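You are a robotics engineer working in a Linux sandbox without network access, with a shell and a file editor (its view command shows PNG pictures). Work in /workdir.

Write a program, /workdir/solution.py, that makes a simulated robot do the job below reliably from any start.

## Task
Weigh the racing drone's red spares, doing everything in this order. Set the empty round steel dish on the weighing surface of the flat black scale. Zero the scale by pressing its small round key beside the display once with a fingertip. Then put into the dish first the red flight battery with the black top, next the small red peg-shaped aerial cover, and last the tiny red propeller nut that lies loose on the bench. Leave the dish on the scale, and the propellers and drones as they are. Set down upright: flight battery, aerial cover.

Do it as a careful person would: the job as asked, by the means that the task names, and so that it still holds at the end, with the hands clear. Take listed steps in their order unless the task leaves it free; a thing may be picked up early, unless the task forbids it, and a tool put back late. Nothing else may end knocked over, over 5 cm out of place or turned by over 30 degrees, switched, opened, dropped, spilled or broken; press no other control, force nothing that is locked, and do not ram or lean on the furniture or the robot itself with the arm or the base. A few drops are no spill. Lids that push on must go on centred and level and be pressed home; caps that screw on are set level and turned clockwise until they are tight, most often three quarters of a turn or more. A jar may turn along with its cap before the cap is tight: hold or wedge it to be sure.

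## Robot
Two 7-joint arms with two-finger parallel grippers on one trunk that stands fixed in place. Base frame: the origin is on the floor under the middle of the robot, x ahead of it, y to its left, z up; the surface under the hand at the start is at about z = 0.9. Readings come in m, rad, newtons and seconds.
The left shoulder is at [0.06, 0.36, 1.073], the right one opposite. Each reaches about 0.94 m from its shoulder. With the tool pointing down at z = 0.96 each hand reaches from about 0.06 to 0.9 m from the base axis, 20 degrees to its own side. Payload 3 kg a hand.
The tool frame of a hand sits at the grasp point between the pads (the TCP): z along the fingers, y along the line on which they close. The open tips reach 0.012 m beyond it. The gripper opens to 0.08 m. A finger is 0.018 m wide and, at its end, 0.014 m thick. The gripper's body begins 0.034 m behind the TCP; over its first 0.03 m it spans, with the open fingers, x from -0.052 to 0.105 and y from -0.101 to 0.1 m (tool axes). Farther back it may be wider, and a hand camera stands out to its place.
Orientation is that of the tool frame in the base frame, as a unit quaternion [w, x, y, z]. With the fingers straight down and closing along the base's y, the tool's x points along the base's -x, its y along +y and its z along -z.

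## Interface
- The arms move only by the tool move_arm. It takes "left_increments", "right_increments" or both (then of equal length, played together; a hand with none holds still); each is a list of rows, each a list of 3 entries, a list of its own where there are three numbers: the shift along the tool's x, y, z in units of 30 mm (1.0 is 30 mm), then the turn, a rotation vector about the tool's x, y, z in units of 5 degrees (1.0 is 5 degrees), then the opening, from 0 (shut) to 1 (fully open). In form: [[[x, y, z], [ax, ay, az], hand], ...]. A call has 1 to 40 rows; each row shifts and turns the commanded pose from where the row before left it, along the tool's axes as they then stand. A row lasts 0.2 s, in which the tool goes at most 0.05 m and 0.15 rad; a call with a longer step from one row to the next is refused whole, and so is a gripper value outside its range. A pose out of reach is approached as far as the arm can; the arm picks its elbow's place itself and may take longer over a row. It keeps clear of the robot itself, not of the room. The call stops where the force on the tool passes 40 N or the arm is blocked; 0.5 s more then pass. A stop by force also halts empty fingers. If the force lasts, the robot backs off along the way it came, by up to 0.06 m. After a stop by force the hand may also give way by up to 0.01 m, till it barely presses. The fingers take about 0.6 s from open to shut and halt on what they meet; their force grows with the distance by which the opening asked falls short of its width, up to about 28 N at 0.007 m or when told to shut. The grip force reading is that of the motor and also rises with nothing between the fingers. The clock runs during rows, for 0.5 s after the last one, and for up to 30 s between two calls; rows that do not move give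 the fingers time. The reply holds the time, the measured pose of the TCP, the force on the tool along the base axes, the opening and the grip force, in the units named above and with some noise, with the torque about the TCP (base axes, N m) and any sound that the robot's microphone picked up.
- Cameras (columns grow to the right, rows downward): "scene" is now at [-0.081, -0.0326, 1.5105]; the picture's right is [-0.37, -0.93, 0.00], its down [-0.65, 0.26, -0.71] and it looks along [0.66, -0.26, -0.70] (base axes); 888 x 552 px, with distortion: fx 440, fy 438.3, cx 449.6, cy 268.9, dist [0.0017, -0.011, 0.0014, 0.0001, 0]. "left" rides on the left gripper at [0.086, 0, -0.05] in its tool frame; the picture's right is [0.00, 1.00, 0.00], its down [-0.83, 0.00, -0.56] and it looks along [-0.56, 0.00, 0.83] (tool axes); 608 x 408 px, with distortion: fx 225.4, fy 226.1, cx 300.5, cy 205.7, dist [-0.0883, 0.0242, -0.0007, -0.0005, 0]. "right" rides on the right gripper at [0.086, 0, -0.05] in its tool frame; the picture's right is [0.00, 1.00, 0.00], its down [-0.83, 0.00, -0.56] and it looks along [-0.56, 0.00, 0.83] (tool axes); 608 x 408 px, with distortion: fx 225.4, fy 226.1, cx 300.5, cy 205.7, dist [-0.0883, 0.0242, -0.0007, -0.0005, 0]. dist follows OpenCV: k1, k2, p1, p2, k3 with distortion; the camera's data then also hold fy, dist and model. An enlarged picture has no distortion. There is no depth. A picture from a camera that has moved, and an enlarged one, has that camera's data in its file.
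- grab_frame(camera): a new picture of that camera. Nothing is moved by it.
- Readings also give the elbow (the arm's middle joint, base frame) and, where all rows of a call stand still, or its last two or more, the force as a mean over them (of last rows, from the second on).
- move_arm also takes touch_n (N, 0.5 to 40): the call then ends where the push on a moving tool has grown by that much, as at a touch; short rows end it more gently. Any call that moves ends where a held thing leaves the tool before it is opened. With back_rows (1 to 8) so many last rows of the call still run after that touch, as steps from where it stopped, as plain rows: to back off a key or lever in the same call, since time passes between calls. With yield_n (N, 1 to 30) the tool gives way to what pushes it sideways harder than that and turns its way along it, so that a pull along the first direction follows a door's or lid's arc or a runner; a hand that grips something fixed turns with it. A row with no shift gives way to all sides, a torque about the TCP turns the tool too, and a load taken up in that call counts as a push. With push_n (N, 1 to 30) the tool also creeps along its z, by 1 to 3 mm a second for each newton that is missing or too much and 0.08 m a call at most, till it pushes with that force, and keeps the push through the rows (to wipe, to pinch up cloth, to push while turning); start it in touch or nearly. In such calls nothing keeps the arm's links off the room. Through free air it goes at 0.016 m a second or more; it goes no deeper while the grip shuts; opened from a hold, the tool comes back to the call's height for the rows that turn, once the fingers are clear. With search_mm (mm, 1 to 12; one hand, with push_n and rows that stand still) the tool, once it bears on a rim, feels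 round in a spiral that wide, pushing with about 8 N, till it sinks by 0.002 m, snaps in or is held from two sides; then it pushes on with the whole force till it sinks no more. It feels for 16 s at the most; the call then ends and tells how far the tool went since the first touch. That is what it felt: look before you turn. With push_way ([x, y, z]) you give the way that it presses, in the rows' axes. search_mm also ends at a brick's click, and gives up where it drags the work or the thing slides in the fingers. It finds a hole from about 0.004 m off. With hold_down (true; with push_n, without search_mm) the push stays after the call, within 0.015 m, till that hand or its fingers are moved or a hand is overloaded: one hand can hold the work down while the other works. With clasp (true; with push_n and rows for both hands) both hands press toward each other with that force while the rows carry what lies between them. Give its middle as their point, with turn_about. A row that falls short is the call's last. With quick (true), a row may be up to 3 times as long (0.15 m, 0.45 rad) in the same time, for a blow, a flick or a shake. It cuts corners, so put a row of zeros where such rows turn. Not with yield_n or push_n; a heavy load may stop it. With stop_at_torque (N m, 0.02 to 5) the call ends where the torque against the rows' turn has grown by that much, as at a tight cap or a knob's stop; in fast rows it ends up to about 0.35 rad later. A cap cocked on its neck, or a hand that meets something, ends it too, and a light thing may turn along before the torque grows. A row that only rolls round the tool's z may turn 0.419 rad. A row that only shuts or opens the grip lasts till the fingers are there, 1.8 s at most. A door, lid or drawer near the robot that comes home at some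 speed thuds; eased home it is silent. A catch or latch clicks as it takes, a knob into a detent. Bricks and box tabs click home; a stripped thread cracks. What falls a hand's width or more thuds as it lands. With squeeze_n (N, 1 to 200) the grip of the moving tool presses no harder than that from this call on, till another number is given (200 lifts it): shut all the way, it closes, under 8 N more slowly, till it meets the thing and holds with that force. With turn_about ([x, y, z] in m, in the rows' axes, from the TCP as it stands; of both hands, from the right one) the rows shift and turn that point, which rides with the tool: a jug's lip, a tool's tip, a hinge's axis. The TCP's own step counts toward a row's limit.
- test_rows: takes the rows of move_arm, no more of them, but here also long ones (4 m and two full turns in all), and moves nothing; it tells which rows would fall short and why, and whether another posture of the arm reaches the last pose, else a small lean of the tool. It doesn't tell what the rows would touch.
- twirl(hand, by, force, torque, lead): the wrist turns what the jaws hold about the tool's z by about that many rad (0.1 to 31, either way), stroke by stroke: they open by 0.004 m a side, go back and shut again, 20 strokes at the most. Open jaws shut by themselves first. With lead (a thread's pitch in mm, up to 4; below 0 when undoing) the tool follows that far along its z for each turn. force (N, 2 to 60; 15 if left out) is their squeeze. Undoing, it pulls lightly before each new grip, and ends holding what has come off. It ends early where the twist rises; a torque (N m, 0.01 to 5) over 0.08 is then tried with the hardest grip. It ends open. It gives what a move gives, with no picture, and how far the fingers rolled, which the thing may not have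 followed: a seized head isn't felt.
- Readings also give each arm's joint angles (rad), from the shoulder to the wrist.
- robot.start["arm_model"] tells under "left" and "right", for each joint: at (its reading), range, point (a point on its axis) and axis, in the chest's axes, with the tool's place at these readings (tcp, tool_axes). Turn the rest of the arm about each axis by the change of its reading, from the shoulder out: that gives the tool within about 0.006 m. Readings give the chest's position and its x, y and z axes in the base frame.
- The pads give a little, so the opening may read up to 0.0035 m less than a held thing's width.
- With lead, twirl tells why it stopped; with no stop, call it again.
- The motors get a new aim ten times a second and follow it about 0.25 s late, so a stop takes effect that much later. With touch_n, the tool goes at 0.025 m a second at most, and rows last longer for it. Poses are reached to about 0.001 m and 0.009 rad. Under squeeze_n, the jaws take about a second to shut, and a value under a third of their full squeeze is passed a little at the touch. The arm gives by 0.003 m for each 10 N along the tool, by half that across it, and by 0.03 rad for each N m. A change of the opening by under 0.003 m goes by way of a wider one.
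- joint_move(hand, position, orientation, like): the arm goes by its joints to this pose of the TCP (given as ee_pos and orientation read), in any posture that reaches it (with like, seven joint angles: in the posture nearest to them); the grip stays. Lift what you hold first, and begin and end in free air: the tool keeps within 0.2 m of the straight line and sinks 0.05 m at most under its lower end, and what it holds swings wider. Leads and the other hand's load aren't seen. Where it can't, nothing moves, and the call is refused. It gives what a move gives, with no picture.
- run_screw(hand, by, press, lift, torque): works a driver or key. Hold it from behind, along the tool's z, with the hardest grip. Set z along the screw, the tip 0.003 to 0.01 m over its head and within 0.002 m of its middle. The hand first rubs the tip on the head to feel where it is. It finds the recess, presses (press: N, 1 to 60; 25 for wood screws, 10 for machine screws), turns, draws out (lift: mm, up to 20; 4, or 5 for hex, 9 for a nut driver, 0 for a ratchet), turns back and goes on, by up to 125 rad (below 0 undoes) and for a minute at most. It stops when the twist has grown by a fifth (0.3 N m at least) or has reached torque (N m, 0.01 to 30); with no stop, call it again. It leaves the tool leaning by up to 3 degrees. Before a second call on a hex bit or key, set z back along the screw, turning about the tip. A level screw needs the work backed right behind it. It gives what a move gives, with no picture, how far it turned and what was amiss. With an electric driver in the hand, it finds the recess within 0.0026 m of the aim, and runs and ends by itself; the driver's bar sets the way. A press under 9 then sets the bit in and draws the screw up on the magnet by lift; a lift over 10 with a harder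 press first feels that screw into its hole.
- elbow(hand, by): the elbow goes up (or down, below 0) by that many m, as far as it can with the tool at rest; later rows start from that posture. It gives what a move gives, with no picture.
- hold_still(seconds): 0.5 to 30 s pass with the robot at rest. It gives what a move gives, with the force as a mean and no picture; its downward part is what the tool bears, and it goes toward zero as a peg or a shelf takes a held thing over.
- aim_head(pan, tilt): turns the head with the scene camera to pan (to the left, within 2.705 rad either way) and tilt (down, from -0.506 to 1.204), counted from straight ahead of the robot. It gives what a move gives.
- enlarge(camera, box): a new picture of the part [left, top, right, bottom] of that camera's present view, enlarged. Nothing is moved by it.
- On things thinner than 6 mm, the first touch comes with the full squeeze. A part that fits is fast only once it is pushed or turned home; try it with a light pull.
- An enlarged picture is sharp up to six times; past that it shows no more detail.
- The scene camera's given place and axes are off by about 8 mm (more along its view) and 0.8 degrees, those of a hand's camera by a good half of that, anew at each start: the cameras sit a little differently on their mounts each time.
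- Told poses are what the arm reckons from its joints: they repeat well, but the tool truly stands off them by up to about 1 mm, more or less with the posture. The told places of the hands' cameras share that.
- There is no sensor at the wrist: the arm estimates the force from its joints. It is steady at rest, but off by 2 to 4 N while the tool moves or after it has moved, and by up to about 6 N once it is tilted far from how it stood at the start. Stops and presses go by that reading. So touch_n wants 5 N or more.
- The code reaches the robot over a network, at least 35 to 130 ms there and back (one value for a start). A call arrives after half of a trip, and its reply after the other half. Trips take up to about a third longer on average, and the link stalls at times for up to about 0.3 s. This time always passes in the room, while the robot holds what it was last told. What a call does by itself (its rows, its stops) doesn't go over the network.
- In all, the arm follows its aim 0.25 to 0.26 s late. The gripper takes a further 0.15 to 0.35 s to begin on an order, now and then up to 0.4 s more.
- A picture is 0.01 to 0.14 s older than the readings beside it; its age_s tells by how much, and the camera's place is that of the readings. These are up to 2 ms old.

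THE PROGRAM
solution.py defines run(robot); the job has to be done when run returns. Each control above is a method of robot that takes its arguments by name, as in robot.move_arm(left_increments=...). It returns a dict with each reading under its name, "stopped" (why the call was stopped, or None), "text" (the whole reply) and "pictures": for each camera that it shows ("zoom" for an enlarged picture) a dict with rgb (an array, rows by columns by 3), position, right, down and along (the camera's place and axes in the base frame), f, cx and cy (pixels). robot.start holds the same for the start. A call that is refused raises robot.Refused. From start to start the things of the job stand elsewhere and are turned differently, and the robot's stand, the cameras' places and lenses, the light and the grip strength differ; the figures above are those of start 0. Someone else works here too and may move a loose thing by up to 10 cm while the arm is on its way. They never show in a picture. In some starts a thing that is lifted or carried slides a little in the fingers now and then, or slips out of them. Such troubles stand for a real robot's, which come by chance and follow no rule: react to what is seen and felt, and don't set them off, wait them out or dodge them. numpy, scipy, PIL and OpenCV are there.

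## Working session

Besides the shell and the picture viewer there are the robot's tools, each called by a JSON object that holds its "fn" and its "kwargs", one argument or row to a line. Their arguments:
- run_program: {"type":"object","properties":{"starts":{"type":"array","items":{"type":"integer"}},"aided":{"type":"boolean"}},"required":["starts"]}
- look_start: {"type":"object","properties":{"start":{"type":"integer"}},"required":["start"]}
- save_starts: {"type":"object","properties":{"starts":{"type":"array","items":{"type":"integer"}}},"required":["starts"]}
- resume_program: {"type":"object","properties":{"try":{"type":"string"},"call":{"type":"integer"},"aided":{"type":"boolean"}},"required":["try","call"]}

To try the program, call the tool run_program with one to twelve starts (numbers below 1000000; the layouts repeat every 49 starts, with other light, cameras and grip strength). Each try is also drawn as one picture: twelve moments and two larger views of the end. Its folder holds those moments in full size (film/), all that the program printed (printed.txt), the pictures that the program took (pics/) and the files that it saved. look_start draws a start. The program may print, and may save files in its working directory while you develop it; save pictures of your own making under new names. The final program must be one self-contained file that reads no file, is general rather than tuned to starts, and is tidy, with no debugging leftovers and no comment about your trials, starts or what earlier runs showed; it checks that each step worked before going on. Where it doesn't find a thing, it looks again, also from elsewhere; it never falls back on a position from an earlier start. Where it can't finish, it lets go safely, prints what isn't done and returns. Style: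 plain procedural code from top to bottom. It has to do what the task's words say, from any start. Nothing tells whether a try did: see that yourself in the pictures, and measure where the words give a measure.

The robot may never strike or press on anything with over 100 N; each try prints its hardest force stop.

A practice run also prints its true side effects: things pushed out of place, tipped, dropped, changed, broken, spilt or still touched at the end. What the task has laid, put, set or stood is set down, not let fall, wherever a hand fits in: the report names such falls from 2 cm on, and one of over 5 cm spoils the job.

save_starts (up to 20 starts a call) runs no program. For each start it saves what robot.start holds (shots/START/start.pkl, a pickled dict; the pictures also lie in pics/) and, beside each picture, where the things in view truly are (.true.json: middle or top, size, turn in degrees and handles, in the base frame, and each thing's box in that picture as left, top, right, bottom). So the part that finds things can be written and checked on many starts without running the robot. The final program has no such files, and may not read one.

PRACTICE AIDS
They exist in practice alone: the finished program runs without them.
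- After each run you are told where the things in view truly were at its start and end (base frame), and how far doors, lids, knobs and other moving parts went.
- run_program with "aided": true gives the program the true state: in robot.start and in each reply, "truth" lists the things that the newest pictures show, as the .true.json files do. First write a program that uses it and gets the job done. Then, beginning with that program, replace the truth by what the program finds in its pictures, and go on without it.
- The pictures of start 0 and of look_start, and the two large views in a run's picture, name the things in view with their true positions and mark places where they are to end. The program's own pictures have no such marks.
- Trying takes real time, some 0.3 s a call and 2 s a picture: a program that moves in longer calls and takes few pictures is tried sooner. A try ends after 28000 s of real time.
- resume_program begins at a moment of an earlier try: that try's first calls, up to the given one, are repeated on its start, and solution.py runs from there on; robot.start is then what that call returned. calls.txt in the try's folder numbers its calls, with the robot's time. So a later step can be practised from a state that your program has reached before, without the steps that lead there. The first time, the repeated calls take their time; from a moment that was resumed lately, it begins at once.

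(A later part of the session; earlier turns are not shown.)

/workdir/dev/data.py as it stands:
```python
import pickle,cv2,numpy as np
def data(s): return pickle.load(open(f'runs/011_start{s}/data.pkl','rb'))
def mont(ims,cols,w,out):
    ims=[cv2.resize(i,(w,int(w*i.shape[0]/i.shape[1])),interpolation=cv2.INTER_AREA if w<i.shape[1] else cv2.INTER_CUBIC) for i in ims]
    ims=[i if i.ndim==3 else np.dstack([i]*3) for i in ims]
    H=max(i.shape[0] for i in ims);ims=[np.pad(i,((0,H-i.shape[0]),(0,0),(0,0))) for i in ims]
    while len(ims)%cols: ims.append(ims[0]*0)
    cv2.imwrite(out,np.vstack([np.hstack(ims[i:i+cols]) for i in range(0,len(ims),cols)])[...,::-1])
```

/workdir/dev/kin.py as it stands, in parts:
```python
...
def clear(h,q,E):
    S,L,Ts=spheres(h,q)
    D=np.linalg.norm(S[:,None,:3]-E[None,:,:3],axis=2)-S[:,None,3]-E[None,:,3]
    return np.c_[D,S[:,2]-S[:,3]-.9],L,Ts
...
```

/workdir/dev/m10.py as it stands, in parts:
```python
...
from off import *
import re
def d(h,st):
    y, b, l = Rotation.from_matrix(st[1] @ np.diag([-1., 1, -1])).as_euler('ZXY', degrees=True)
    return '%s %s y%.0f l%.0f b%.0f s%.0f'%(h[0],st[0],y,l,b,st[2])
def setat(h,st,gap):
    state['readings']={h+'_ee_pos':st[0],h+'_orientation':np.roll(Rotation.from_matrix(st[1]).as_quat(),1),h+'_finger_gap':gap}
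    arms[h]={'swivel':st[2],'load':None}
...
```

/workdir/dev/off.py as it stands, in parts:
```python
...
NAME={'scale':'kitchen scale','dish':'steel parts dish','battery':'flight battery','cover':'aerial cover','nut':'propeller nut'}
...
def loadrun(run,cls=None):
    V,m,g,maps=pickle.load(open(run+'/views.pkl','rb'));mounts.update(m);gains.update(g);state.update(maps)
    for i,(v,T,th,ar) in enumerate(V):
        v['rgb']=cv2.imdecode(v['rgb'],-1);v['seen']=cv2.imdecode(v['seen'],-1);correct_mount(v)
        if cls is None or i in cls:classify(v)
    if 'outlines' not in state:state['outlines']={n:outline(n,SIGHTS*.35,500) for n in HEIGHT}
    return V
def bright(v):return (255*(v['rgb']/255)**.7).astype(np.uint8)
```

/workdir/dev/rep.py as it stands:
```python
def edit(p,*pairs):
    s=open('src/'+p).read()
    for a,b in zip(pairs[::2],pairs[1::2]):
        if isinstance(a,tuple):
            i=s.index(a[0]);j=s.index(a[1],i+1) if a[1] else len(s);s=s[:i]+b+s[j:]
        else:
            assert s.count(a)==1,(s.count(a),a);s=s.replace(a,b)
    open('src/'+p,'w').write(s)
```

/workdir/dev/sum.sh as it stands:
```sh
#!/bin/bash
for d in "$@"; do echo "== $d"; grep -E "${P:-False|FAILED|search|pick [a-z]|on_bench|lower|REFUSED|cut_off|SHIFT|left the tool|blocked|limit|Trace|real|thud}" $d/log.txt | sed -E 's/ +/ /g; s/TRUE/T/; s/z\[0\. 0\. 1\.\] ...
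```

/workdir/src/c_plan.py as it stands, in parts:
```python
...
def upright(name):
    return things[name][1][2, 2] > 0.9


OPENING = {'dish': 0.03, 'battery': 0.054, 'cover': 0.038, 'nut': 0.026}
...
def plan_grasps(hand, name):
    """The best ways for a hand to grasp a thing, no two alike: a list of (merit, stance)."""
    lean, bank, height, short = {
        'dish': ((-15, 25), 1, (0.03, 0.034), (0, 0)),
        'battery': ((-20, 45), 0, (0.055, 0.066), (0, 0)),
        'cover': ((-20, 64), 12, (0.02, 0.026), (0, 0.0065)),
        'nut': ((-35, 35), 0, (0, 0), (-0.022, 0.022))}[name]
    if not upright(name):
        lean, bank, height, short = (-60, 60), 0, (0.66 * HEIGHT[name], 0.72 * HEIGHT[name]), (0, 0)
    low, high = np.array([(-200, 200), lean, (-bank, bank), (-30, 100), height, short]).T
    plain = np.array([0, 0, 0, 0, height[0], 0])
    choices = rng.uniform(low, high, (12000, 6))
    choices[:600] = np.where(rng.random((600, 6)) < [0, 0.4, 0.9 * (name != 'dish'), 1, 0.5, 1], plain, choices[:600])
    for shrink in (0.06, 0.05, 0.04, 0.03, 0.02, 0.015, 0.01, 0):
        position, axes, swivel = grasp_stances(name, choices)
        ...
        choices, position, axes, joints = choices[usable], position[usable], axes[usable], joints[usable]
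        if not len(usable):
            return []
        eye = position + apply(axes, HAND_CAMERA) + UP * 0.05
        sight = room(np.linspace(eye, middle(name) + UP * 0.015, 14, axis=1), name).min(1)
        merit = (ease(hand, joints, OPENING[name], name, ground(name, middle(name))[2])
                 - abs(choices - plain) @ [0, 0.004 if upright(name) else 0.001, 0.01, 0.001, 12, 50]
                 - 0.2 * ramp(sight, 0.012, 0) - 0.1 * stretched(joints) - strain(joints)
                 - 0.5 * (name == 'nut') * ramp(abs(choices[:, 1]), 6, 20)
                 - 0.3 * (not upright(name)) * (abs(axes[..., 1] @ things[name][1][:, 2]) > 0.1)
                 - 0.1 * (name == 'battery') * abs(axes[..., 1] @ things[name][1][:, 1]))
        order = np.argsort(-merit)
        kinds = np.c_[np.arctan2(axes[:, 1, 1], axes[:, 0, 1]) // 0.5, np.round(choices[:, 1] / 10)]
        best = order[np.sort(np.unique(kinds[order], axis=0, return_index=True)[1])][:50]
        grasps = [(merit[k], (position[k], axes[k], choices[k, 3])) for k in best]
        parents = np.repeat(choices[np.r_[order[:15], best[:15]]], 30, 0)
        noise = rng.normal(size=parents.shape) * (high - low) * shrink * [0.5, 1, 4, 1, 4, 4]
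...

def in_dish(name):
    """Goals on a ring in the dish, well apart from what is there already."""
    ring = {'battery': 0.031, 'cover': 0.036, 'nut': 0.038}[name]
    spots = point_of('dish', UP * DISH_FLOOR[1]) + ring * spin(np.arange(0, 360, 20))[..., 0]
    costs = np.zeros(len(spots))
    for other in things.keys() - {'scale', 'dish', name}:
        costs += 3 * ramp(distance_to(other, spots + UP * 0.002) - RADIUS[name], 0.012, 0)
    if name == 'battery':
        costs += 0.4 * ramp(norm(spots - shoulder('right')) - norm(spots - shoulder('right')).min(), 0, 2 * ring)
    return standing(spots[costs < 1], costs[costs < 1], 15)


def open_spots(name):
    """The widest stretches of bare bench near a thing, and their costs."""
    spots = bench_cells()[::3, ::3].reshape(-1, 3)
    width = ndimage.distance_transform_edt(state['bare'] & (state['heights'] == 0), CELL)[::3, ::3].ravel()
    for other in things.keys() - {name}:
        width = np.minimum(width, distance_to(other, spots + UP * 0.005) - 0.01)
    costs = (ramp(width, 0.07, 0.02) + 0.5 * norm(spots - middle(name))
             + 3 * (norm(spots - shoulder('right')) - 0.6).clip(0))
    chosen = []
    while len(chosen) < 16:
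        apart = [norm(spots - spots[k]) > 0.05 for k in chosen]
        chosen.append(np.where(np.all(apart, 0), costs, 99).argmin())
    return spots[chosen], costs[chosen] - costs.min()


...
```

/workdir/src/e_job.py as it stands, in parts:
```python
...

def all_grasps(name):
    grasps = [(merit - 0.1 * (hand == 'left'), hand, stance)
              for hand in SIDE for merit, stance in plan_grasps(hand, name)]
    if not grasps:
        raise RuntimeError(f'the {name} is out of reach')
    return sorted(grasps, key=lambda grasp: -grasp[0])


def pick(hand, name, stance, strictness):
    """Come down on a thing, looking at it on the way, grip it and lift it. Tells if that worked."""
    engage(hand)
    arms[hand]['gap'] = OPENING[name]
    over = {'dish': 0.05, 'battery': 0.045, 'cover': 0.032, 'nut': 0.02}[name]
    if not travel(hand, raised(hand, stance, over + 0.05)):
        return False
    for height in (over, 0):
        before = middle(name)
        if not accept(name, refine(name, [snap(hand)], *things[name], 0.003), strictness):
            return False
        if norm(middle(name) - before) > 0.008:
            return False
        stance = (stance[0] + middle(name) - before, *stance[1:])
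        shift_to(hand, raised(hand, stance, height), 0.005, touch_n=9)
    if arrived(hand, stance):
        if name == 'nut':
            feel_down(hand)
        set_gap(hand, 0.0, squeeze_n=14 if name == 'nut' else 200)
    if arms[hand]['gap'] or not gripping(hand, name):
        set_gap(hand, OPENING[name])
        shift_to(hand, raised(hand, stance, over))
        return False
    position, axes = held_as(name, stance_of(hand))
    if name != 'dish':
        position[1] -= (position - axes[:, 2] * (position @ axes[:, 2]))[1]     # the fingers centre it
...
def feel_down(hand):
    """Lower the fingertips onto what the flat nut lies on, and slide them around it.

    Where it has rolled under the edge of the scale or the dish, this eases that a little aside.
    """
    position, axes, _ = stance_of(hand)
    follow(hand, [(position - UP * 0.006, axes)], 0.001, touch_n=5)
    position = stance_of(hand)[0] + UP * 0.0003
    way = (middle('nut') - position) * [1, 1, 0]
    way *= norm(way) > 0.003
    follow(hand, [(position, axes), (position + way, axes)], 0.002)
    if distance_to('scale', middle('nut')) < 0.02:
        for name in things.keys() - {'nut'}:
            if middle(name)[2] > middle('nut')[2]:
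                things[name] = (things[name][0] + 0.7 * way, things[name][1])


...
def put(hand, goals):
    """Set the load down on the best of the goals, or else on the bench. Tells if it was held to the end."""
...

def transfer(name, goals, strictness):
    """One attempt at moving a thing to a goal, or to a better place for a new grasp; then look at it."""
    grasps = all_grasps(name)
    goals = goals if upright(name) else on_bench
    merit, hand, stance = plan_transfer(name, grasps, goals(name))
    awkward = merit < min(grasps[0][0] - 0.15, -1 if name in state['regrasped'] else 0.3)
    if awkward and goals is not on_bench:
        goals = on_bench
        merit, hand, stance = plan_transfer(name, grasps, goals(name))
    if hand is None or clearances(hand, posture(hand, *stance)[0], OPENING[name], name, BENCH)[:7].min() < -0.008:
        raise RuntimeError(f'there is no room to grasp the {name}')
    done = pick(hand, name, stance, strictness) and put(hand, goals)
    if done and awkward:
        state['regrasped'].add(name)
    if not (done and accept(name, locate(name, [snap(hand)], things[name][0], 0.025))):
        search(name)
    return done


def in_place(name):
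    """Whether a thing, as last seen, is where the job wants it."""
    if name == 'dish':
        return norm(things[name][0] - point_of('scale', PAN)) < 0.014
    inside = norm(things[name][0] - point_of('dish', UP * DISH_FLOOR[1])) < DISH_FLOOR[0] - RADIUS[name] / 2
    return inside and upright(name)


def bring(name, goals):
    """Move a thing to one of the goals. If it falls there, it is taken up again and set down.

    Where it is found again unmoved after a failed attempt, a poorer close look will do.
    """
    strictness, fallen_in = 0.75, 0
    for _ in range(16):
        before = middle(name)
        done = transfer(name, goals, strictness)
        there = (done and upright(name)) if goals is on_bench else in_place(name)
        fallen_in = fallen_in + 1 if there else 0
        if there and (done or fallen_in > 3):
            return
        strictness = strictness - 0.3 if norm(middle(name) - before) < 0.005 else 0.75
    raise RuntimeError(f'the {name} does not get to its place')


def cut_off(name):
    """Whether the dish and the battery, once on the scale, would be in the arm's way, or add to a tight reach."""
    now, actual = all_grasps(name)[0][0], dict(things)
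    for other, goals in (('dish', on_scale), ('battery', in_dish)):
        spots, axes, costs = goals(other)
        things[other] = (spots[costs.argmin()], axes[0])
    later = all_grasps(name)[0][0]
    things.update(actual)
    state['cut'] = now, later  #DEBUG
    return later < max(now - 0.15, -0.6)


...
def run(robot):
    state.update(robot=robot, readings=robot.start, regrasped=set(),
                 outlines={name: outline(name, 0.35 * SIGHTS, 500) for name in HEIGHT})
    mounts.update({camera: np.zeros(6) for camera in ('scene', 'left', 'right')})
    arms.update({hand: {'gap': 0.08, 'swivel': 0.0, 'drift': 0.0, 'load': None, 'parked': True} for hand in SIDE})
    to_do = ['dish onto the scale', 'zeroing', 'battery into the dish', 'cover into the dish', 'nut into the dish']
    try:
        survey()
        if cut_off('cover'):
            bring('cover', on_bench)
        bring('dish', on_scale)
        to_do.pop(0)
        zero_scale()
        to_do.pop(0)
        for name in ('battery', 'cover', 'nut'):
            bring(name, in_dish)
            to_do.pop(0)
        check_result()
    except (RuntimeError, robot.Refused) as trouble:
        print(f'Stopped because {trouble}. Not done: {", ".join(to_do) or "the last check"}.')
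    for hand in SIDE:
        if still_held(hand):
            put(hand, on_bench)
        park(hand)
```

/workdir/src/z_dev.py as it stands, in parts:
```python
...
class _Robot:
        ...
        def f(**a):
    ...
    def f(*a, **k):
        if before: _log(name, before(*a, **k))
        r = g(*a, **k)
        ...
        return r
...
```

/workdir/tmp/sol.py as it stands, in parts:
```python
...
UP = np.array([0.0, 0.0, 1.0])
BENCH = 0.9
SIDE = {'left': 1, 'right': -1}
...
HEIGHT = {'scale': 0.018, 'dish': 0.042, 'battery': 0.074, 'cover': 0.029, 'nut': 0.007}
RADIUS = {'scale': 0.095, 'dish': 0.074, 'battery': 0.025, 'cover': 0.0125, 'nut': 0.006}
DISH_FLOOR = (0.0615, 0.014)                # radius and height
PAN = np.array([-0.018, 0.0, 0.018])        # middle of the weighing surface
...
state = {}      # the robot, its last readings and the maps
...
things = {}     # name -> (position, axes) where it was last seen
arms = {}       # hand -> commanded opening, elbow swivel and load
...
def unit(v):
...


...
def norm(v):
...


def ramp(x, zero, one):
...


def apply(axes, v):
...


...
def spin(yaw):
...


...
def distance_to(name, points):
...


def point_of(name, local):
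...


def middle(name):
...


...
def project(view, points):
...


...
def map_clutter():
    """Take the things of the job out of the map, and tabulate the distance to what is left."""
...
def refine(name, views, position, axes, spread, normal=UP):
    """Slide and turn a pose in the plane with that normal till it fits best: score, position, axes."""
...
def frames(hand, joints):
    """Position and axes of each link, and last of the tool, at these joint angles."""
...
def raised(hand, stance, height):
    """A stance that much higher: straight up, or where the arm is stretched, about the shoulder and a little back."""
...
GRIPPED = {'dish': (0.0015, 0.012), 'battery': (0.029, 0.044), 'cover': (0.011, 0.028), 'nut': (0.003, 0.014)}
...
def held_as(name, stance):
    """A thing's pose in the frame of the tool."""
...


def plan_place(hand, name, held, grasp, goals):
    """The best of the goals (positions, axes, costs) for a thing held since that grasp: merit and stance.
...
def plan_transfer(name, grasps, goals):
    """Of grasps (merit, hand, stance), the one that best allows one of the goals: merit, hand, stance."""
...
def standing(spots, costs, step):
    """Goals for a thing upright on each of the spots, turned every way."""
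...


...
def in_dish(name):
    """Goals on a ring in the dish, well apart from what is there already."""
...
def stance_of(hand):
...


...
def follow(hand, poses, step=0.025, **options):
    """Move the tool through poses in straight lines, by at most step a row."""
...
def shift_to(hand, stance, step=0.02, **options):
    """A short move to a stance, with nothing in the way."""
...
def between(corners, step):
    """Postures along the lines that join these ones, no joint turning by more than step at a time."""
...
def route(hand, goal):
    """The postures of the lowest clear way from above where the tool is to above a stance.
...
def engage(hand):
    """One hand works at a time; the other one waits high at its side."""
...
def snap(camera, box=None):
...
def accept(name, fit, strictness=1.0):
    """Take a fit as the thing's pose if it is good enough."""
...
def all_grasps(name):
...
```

```bash
cd /workdir && cat > tmp/t.py <<'E'
import sys;sys.path.insert(0,'dev')
from m10 import *
def go2(n,goals,G):
    m,h,st=plan_transfer(n,G,goals);held=held_as(n,st);m2,s2=plan_place(h,n,held,st,goals)
    setat(h,raised(h,st,.02),np.mean(GRIPPED[n]));arms[h]['load']=(n,held);f=np.zeros(1);top=0
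    if n!='battery':
        r=between(route(h,raised(h,s2,.025)),.03);P,A=frames(h,r)[-1];P=P+apply(A,held[0]);f=1000*(P[:,2]-.9);top=(f*(norm((P-things['dish'][0])[:,:2])<.074)).max()-32
    things[n]=(s2[0]+s2[1]@held[0],s2[1]@held[1]);o=things[n][0]-things['dish'][0]
    return '%s %5.2f %s @%4.0f %-10s mean%4.0f dish%4.0f'%(n[0],m,h[0],np.degrees(np.arctan2(o[1],o[0])),' '.join(d(h,s2).split(']')[1].split()[:2]),f.mean(),top)
for r in sys.argv[1:]:
    V=loadrun('runs/'+r,[]);things.clear();things.update(next(v[2] for v in V if len(v[2])==5));map_clutter();print(r,point_of('scale',PAN))
    things['dish']=(point_of('scale',PAN),np.eye(3));T=dict(things);G={n:all_grasps(n) for n in('battery','cover','nut')}
    for a in (-120,180,135,90,45,0):
        things.update(T)
        b=go2('battery',standing(point_of('dish',UP*DISH_FLOOR[1])+.031*spin([a])[...,0],[0.],15),G['battery'])
        print(b[:16],'|',go2('cover',in_dish('cover'),G['cover']),'|',go2('nut',in_dish('nut'),G['nut']),flush=True)
E
(python tmp/t.py 029_start9 029_start0 029_start5 > tmp/o1 &  sleep 3; python tmp/t.py 029_start8 029_start3 028_start35 > tmp/o2; wait); cat tmp/o1 tmp/o2
```

```text
029_start9 [0.385 0.059 0.918]
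b  0.85 r @-120  | c  0.45 r @ 120 y126 l35   mean  69 dish 111 | n  0.58 r @ -20 y-26 l15   mean  70 dish  46
b  0.85 r @ 180  | c  0.42 r @ -40 y-39 l35   mean  42 dish  50 | n  0.56 r @  80 y79 l15    mean  80 dish  81
b  0.85 r @ 135  | c  0.44 l @ -80 y-96 l29   mean  42 dish  46 | n  0.60 r @  20 y31 l15    mean  69 dish  47
b  0.85 r @  90  | c  0.54 l @-140 y-156 l29  mean  51 dish  54 | n  0.60 r @ -20 y-14 l15   mean  77 dish  45
b  0.85 r @  45  | c  0.54 l @-140 y-156 l29  mean  52 dish  52 | n  0.60 r @ -60 y-59 l15   mean  58 dish  43
b  0.85 r @   0  | c  0.54 l @-140 y-156 l29  mean  60 dish  85 | n  0.51 r @ 100 y106 l15   mean 102 dish  96
029_start0 [0.335 0.01  0.918]
b  0.90 r @-120  | c  0.75 r @ 120 y120 l13   mean  65 dish  90 | n  0.59 l @   0 y-15 l10   mean  72 dish  47
b  0.90 r @ 180  | c  0.71 r @  60 y60 l15    mean  45 dish  47 | n  0.53 l @ -40 y-58 l6    mean  71 dish  46
b  0.90 r @ 135  | c  0.67 r @  20 y20 l25    mean  43 dish  48 | n  0.49 l @ -80 y-102 l3   mean  72 dish  46
b  0.90 r @  90  | c  0.75 r @-120 y-135 l13  mean  65 dish  92 | n  0.59 r @   0 y-2 l16    mean  68 dish  47
b  0.90 r @  45  | c  0.75 r @ 180 y165 l13   mean  69 dish 102 | n  0.59 r @ -60 y-62 l16   mean  76 dish  44
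b  0.90 r @   0  | c  0.75 r @-140 y-120 l13  mean  68 dish  97 | n  0.52 r @ 160 y133 l6    mean  91 dish  85
029_start5 [0.334 0.06  0.918]
b  0.62 r @-120  | c  0.76 r @ 140 y134 l20   mean  71 dish 108 | n  0.60 r @ -20 y-18 l16   mean  72 dish  46
b  0.62 r @ 180  | c  0.75 r @  80 y74 l20    mean  44 dish  45 | n  0.60 r @ -60 y-63 l16   mean  76 dish  44
b  0.62 r @ 135  | c  0.76 r @-120 y-121 l20  mean  61 dish  88 | n  0.60 r @  40 y42 l16    mean  69 dish  73
b  0.62 r @  90  | c  0.76 r @-140 y-136 l20  mean  69 dish  96 | n  0.60 r @ -20 y-18 l16   mean  67 dish  47
b  0.62 r @  45  | c  0.76 r @-140 y-136 l20  mean  69 dish  97 | n  0.58 r @ -60 y-61 l16   mean  58 dish  43
b  0.62 r @   0  | c  0.76 r @-140 y-136 l20  mean  69 dish  97 | n  0.59 r @ 100 y104 l16   mean 102 dish  97
029_start8 [0.383 0.01  0.918]
b  0.92 r @-120  | c  0.69 r @ 120 y119 l29   mean  75 dish 111 | n  0.58 r @   0 y-14 l15   mean  70 dish  46
b  0.92 r @ 180  | c  0.67 r @  40 y29 l29    mean  40 dish  46 | n  0.60 l @ -40 y-57 l5    mean  72 dish  46
b  0.92 r @ 135  | c  0.64 r @  20 y14 l29    mean  39 dish  47 | n  0.47 l @-100 y-117 l5   mean  62 dish  47
b  0.92 r @  90  | c  0.69 r @-140 y-151 l29  mean  70 dish  95 | n  0.61 r @ -20 y-14 l15   mean  77 dish  46
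b  0.92 r @  45  | c  0.69 r @-140 y-151 l29  mean  70 dish  97 | n  0.61 r @ -60 y-59 l15   mean  63 dish  43
b  0.92 r @   0  | c  0.69 r @-140 y-151 l29  mean  72 dish  97 | n  0.55 r @ 140 y123 l6    mean 112 dish  92
029_start3 [0.433 0.107 0.918]
b  0.97 r @-120  | c -0.12 l @   0 y-5 l56    mean  45 dish  46 | n  0.50 r @  80 y-99 l-18  mean  93 dish  94
b  0.97 r @ 180  | c -0.12 l @   0 y-5 l56    mean  45 dish  46 | n  0.57 r @  80 y89 l16    mean  80 dish  79
b  0.97 r @ 135  | c -0.11 l @ -60 y-79 l42   mean  42 dish  49 | n  0.57 r @  20 y29 l16    mean  67 dish  47
b  0.97 r @  90  | c -0.03 l @-120 y-139 l42  mean  47 dish  47 | n  0.57 r @ -20 y-16 l16   mean  65 dish  45
b  0.97 r @  45  | c -0.03 l @-120 y-139 l42  mean  48 dish  47 | n  0.40 r @ 140 y149 l16   mean  82 dish  89
b  0.97 r @   0  | c -0.03 l @-120 y-139 l42  mean  55 dish  83 | n  0.47 r @ 100 y92 l19    mean 103 dish  95
028_start35 [0.436 0.01  0.918]
b  1.00 r @-120  | c -0.37 r @ 120 y144 l52   mean 110 dish 100 | n  0.58 l @  20 y2 l8      mean  68 dish  46
b  1.00 r @ 180  | c -0.60 r @   0 y24 l52    mean  47 dish  64 | n  0.58 r @  80 y74 l16    mean  77 dish  74
b  1.00 r @ 135  | c -0.60 r @   0 y24 l52    mean  47 dish  64 | n  0.54 r @ -60 y111 l-15  mean  63 dish  43
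b  1.00 r @  90  | c -0.46 r @-140 y-171 l52  mean 111 dish 106 | n  0.61 r @ -20 y-17 l15   mean  65 dish  45
b  1.00 r @  45  | c -0.42 r @ 180 y159 l52   mean 129 dish 121 | n  0.57 r @ -80 y-63 l9    mean  68 dish  43
b  0.99 r @   0  | c -0.37 r @ 120 y144 l52   mean 119 dish 100 | n  0.51 l @-140 y-122 l5   mean  69 dish  43
```

```bash
cd /workdir && sed -E 's/ +/ /g; s/\(the readings.*//; s/; the commanded.*//; s/z\[0\. 0\. 1\.\] yaw 0//; s/ foot.*//; s/TRUE/T/' runs/029_start8/log.txt | awk '($1>=460 && $1<=467) || ($1>=512)' | grep -vE "snap|travel -> ok|route" | cut -c1-200 | head -30; grep -n "snap" runs/029_start9/log.txt | awk '$2==405 || $2==409'; grep -n snap runs/029_start5/log.txt | awk '$2>=288 && $2<=293'; grep -n snap runs/029_start8/log.txt | awk '($2>=335 && $2<=350)||($2>=461 && $2<=467)'
```

```text
 460 accept -> nut True 0.67 [0.368 0.028 0.935]  T [0.369, 0.028, 0.935] yaw 37.0 tilt 0
 460 plan_transfer -> nut -0.02 of -0.02
 460 pick nut r [0.3681, 0.0292, 0.947] y63 l16 b0 s0 [153 243 234 137 71 42 9 4]
 465 #306 m r [0.3685, 0.0294, 1.0172] y63 l16 b0 s0 sw1 q4 2.09 gap 0.026 F [1.0, 1.1, 1.4] 
 466 accept -> nut True 0.38 [0.378 0.017 0.935]  T [0.369, 0.028, 0.935] yaw 37.0 tilt 0
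 466 pick -> False
 466 search nut
 512 accept -> nut True 0.37 [0.377 0.017 0.935]  T [0.369, 0.028, 0.935] yaw 37.0 tilt 0
 512 pick -> False
 512 search nut
 517 #335 m r [0.3577, 0.0168, 1.1018] y-180 l15 b0 s0 sw-3 q4 2.36 gap 0.026 F [2.1, 2.3, 1.3] 
 523 #338 m r [0.3808, 0.0365, 1.0509] y80 l15 b0 s0 sw0 q4 2.03 gap 0.026 F [1.0, -0.6, 1.7] 
 527 #341 m r [0.3962, 0.0238, 1.0517] y20 l15 b-0 s0 sw0 q4 2.03 gap 0.026 F [1.4, -1.1, 2.3] 
 528 accept -> nut True 0.61 [0.368 0.029 0.935]  T [0.369, 0.028, 0.935] yaw 37.0 tilt 0
 534 #345 m r [0.3598, 0.018, 1.068] y160 l15 b-0 s0 sw-2 q4 2.35 gap 0.026 F [2.2, 0.1, 0.7] 
 540 #348 m r [0.3812, 0.0317, 1.0673] y80 l15 b0 s0 sw0 q4 2.02 gap 0.026 F [1.3, 0.0, 0.8] 
 544 #351 m r [0.3989, 0.0109, 1.0671] y0 l15 b-0 s0 sw-0 q4 2.08 gap 0.026 F [-0.3, 2.6, 1.8] 
 546 accept -> battery True 0.59 [ 0.354 -0.006 0.969] z[0. 0. 1.] yaw 149 T [0.354, -0.01, 0.971] yaw 150.0 tilt 0
 546 accept -> cover True 0.69 [ 0.414 -0. 0.947]  T [0.415, -0.001, 0.946] yaw -145.0 tilt 0
 546 accept -> nut True 0.70 [0.368 0.029 0.935]  T [0.369, 0.028, 0.935] yaw 37.0 tilt 0
 554 #354 m r [0.4195, -0.4504, 1.3304] y50 l0 b-0 s0 sw-38 q4 1.89 gap 0.026 F [1.2, 2.0, 1.6] 
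 554 END scale T [0.4, 0.01, 0.909] yaw 90.0 tilt 0
 554 END dish T [0.382, 0.01, 0.939] yaw -61.0 tilt 0
 554 END battery T [0.354, -0.01, 0.971] yaw 150.0 tilt 0
 554 END cover T [0.415, -0.001, 0.946] yaw -145.0 tilt 0
 554 END nut T [0.369, 0.028, 0.935] yaw 37.0 tilt 0
 554 real 578 cpu 70
268:  405 snap -> view 72 right
271:  409 snap -> view 73 right
171:  289 snap -> view 52 right
174:  293 snap -> view 53 right
238:  339 snap -> view 63 right
242:  345 snap -> view 64 right
246:  350 snap -> view 65 right
247:  350 snap -> view 66 scene
350:  466 snap -> view 86 right
```

```bash
cd /workdir && cat > tmp/v.py <<'E'
import sys;sys.path.insert(0,'dev')
from off import *
I=[]
for r,ii,n in (('9',(73,),'cover'),('5',(53,),'cover'),('8',(63,64,65),'cover'),('8',(86,),'nut')):
    V=loadrun('runs/029_start'+r,[])
    for i in ii:
        v,T=V[i][:2];im=bright(v).copy();u=project(v,np.array(T[NAME[n]]['centre'])).astype(int);cv2.circle(im,tuple(int(x) for x in u),40,(0,255,0),1);I.append(cv2.resize(im,None,fx=.7,fy=.7))
cv2.imwrite('tmp/a.png',np.vstack([np.hstack(I[:3]),np.hstack(I[3:])])[...,::-1])
E
python tmp/v.py
```

```text
(no output)
```

View /workdir/tmp/a.png

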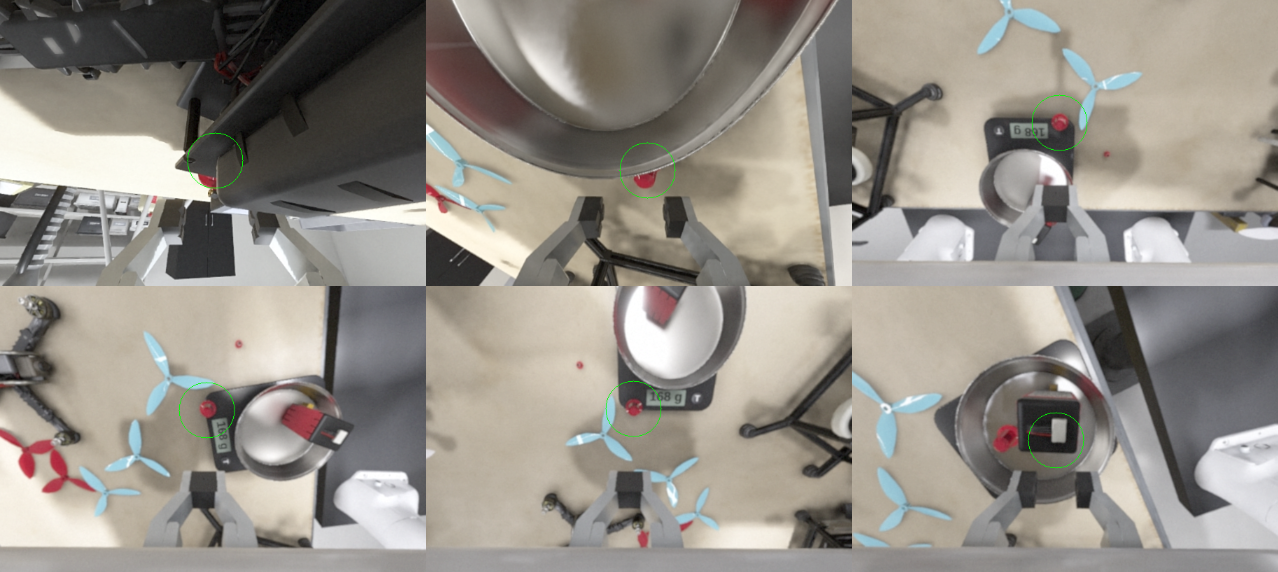

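```bash
cd /workdir && cat > tmp/e.py <<'E'
import sys;sys.path.insert(0,'dev')
from rep import edit
edit('c_plan.py',
"'nut': ((-35, 35)","'nut': ((-26, 26)",
"0.5 * (name == 'nut') * ramp(abs(choices[:, 1]), 6, 20)","(name == 'nut') * (choices[:, 1] / 21) ** 2",
("def in_dish","def open_spots"),
'''def in_dish(name):
    """Goals on a ring in the dish, well apart from what is there, and so that nothing is carried over the battery."""
    floor, outward = point_of('dish', UP * DISH_FLOOR[1]), spin(np.arange(0, 360, 15))[..., 0]
    spots = floor + {'battery': 0.031, 'cover': 0.036, 'nut': 0.038}[name] * outward
    costs, side = np.zeros(len(spots)), (name != 'battery') * unit(things[name][0] - floor)
    for other in things.keys() - {'scale', 'dish', name}:
        costs += 3 * ramp(distance_to(other, spots + UP * 0.002) - RADIUS[name], 0.012, 0)
        side -= 0.7 * unit(things[other][0] - floor)
    costs += 0.3 * (1 - outward @ unit(side))
    return standing(spots[costs < 1], costs[costs < 1], 10)


''')
edit('e_job.py',
("def all_grasps","    engage(hand)\n    arms[hand]['gap'] = OPENING"),
'''def all_grasps(name):
    """Both hands' grasps as (merit, hand, stance), the best first; those like one that failed count for less."""
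    grasps = []
    for hand in SIDE:
        for merit, stance in plan_grasps(hand, name):
            failures = sum(norm(stance[0] - position) < 0.01 and np.trace(stance[1].T @ axes) > 2.85
                           for position, axes, _ in state['failed'])
            grasps.append((max(merit - 0.25 * failures, min(merit, -0.3)) - 0.1 * (hand == 'left'), hand, stance))
    if not grasps:
        raise RuntimeError(f'the {name} is out of reach')
    return sorted(grasps, key=lambda grasp: -grasp[0])


def pick(hand, name, stance, confirmed):
    """Come down on a thing, looking at it on the way, grip it and lift it. Tells if that worked.

    Unless its place has just been confirmed, the hand turns back where it does not see the thing.
    """
''',
("        before = middle(name)\n        if not accept(name, refine","        shift_to(hand, raised(hand, stance, height), 0.005"),
'''        fit = refine(name, [snap(hand)], *things[name], 0.003)
        shift = fit[1] - things[name][0]
        if norm(shift) < 0.008 and accept(name, fit, 0.75):
            stance = (stance[0] + shift, *stance[1:])
        elif not confirmed:
            return False
''',
'''        if name == 'nut':
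            feel_down(hand)''','''        if name == 'nut' and distance_to('scale', things[name][0] + UP * 0.001) > 0.002:
            feel_down(hand)''',
'''    """Lower the fingertips onto what the flat nut lies on, and slide them around it.

    Where it has rolled under the edge of the scale or the dish, this eases that a little aside.
    """
    position, axes, _ = stance_of(hand)
    follow(hand, [(position - UP * 0.006, axes)], 0.001, touch_n=5)
    position = stance_of(hand)[0] + UP * 0.0003
''','''    """Lower the fingertips onto what the flat nut lies on, and slide them around it.

    The scale's edge would tip under the touch. Where the nut has rolled under that edge, the scale is eased aside.
    """
    position, axes, _ = stance_of(hand)
    if abs(things['nut'][0][2] - BENCH - HEIGHT['scale']) > 0.005:
        follow(hand, [(position - UP * 0.006, axes)], 0.001, touch_n=5)
        position = stance_of(hand)[0] + UP * 0.0003
''',
"        if name == 'nut' and distance_to('scale', things[name][0] + UP * 0.001) > 0.002:\n","        if name == 'nut':\n",
"def transfer(name, goals, strictness):","def transfer(name, goals, confirmed):",
'''    done = pick(hand, name, stance, strictness) and put(hand, goals)
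    if done and awkward:
        state['regrasped'].add(name)
''','''    done = pick(hand, name, stance, confirmed) and put(hand, goals)
    if not done:
        state['failed'].append(stance)
    elif awkward:
        state['regrasped'].add(name)
''',
("def bring","def cut_off"),
'''def bring(name, goals):
    """Move a thing to one of the goals. If it falls there, it is taken up again and set down."""
    confirmed, fallen_in = False, 0
    for _ in range(16):
        before = middle(name)
        done = transfer(name, goals, confirmed)
        there = (done and upright(name)) if goals is on_bench else in_place(name)
        fallen_in = fallen_in + 1 if there else 0
        if there and (done or fallen_in > 3):
            return
        confirmed = norm(middle(name) - before) < 0.005
    raise RuntimeError(f'the {name} does not get to its place')


''',
"regrasped=set(),","regrasped=set(), failed=[],")
E
python tmp/e.py; sed -i "s/^import re$/import re;state['failed']=[]/" dev/m10.py; (python dev/m10.py 029_start9 029_start0 029_start5 > tmp/o1 & sleep 3; python dev/m10.py 029_start8 029_start3 029_start12 > tmp/o2; wait); cat tmp/o1 tmp/o2 | sed -E 's/ +/ /g' | grep -A1 -E "start|battery|cover|nut" | grep -v "^--" | cut -c1-200
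```

```text
029_start9
 dish 1.00/1.00 r [ 0.443 -0.153 0.93 ] y-19 l0 b-17 s0 -> r [0.377 0.128 0.948] y6 l-0 b-17 s0 
 battery 0.85/0.85 r [ 0.557 -0.224 0.955] y19 l13 b0 s0 -> r [0.363 0.081 0.987] y60 l13 b0 s0 
 foot [104 104 34 74 74 74] tilt 0 [229 164 158 130 106 59 46] 14 0.5s
 cover 0.46/0.58 r [0.876 0.024 0.925] y-160 l34 b-0 s0 -> r [0.421 0.059 0.957] y-0 l34 b-0 s0 
 foot [29 31 37 51 52 52 35 33 31 29 29 32 32 32 33 33 32 27 25 39 41 80 81 80 78] tilt 44 [83 69 91 77 67 13 16] 15 1.8s
 nut 0.48/1.00 l [ 0.428 -0.076 0.914] y-30 l9 b0 s0 -> l [0.375 0.023 0.946] y-120 l9 b-0 s0 
 foot [20 20 33 49 79 79 79 79 78 72 55] tilt 2 [175 136 161 114 67 12 12] 18 1.1s
029_start0
 dish 1.00/1.00 r [ 0.419 -0.219 0.93 ] y-45 l0 b-17 s0 -> r [0.34 0.078 0.948] y-5 l0 b-17 s0 
 battery 0.90/0.90 r [ 0.542 -0.262 0.955] y41 l0 b0 s0 -> r [0.313 0.031 0.987] y90 l0 b0 s0 
 foot [20 30 30 75 75 75 65] tilt 0 [175 155 151 134 88 32 52] 15 0.7s
 cover 0.67/0.75 r [ 0.827 -0.025 0.926] y169 l26 b5 s-7 -> r [0.369 0.019 0.958] y9 l26 b5 s0 
 foot [25 34 34 35 34 34 29 28 33 33 27 27 27 27 38 78 78 79 75] tilt 23 [149 135 89 113 88 16 19] 15 2.0s
 nut 0.46/1.00 l [ 0.378 -0.124 0.914] y-92 l9 b0 s0 -> l [ 0.325 -0.027 0.946] y-112 l9 b0 s0 
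 foot [23 79 79 78] tilt 0 [132 128 145 119 74 27 18] 19 0.4s
029_start5
 dish 1.00/1.00 r [ 0.333 -0.163 0.93 ] y34 l0 b-17 s0 -> r [0.275 0.095 0.948] y59 l0 b-17 s0 
 battery 0.62/0.62 r [ 0.489 -0.232 0.955] y110 l38 b0 s0 -> r [0.312 0.081 0.987] y140 l38 b0 s0 
 foot [106 106 33 78 78 78] tilt 0 [168 166 171 118 78 41 59] 15 0.7s
 cover 0.70/0.77 r [0.827 0.024 0.925] y152 l34 b0 s0 -> r [0.37 0.06 0.957] y2 l34 b0 s0 
 foot [29 36 36 37 31 31 29 23 26 31 31 30 23 36 74 81 80 78] tilt 27 [122 110 101 118 91 16 14] 17 1.9s
 nut 0.53/1.00 l [ 0.377 -0.076 0.914] y-77 l5 b0 s0 -> l [0.334 0.022 0.946] y-107 l5 b0 s0 
 foot [20 74 79 79 73] tilt 0 [143 132 150 115 69 22 16] 19 0.5s
029_start8
 dish 1.00/1.00 r [ 0.441 -0.204 0.93 ] y-19 l0 b-17 s0 -> r [0.37 0.078 0.948] y11 l-0 b-17 s0 
 battery 0.92/0.92 r [ 0.564 -0.282 0.955] y23 l21 b0 s0 -> r [0.361 0.032 0.987] y70 l21 b-0 s0 
 foot [111 111 26 76 76 76 66] tilt 0 [233 173 170 107 87 57 53] 15 0.6s
 cover 0.62/0.69 r [ 0.875 -0.028 0.925] y179 l29 b3 s0 -> r [0.418 0.02 0.957] y9 l29 b3 s0 
 foot [24 28 31 31 33 33 33 32 26 26 31 31 31 31 26 23 39 74 76 78 78] tilt 29 [116 89 87 97 84 16 12] 14 1.9s
 nut 0.52/1.00 l [ 0.426 -0.126 0.914] y-60 l5 b0 s0 -> l [ 0.383 -0.027 0.946] y-110 l5 b0 s0 
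 foot [20 43 73 78 78 78 72] tilt 0 [173 138 153 115 69 23 18] 18 0.8s
029_start3
 dish 0.99/1.00 r [ 0.466 -0.082 0.93 ] y-43 l-0 b-17 s0 -> r [0.436 0.176 0.948] y-3 l-0 b-17 s0 
 battery 0.97/0.97 r [ 0.653 -0.198 0.955] y55 l7 b0 s0 -> r [0.411 0.129 0.987] y90 l7 b0 s0 
 foot [20 30 35 75 75 75] tilt 0 [202 141 140 129 92 20 30] 15 0.6s
 cover 0.00/0.43 l [0.926 0.072 0.926] y143 l53 b2 s38 -> l [0.469 0.107 0.958] y3 l53 b2 s0 
 foot [26 27 27 28 48 47 42 26 28 63 76 79] tilt 15 [29 39 46 89 48 23 19] 14 1.4s
 nut 0.48/1.00 l [ 0.476 -0.026 0.914] y-68 l5 b0 s0 -> l [0.433 0.07 0.946] y-108 l5 b0 s0 
 foot [20 48 78 78 78 72] tilt 0 [214 169 185 115 69 22 19] 18 0.6s
029_start12
 cover -1.09/-1.09 l [0.92 0.023 0.923] y168 l52 b12 s87 -> l [ 0.71 -0.046 0.923] y-162 l52 b12 s0 
 foot [21 21 26 45 48 48 48 44 38 23 23 23 23 23 22 26 28 29 48 51 51 20 20] tilt 21 [18 19 21 41 46 22 24] 15 2.3s
 battery 0.99/1.00 r [ 0.597 -0.183 0.955] y115 l0 b0 s0 -> r [0.411 0.082 0.987] y150 l0 b0 s0 
 foot [20 35 75 75 75] tilt 0 [240 170 165 139 93 41 44] 15 0.5s
 cover 0.89/1.00 r [ 0.716 -0.044 0.923] y-68 l19 b0 s0 -> r [0.468 0.051 0.955] y-18 l19 b0 s0 
 foot [22 23 73 77 77] tilt 1 [196 141 183 137 94 39 25] 17 0.5s
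 nut 0.49/1.00 l [ 0.477 -0.078 0.914] y-59 l8 b0 s0 -> l [0.433 0.022 0.946] y-109 l8 b0 s0 
 foot [20 28 73 78 78 78 72] tilt 1 [197 152 170 116 72 23 15] 18 0.8s
```

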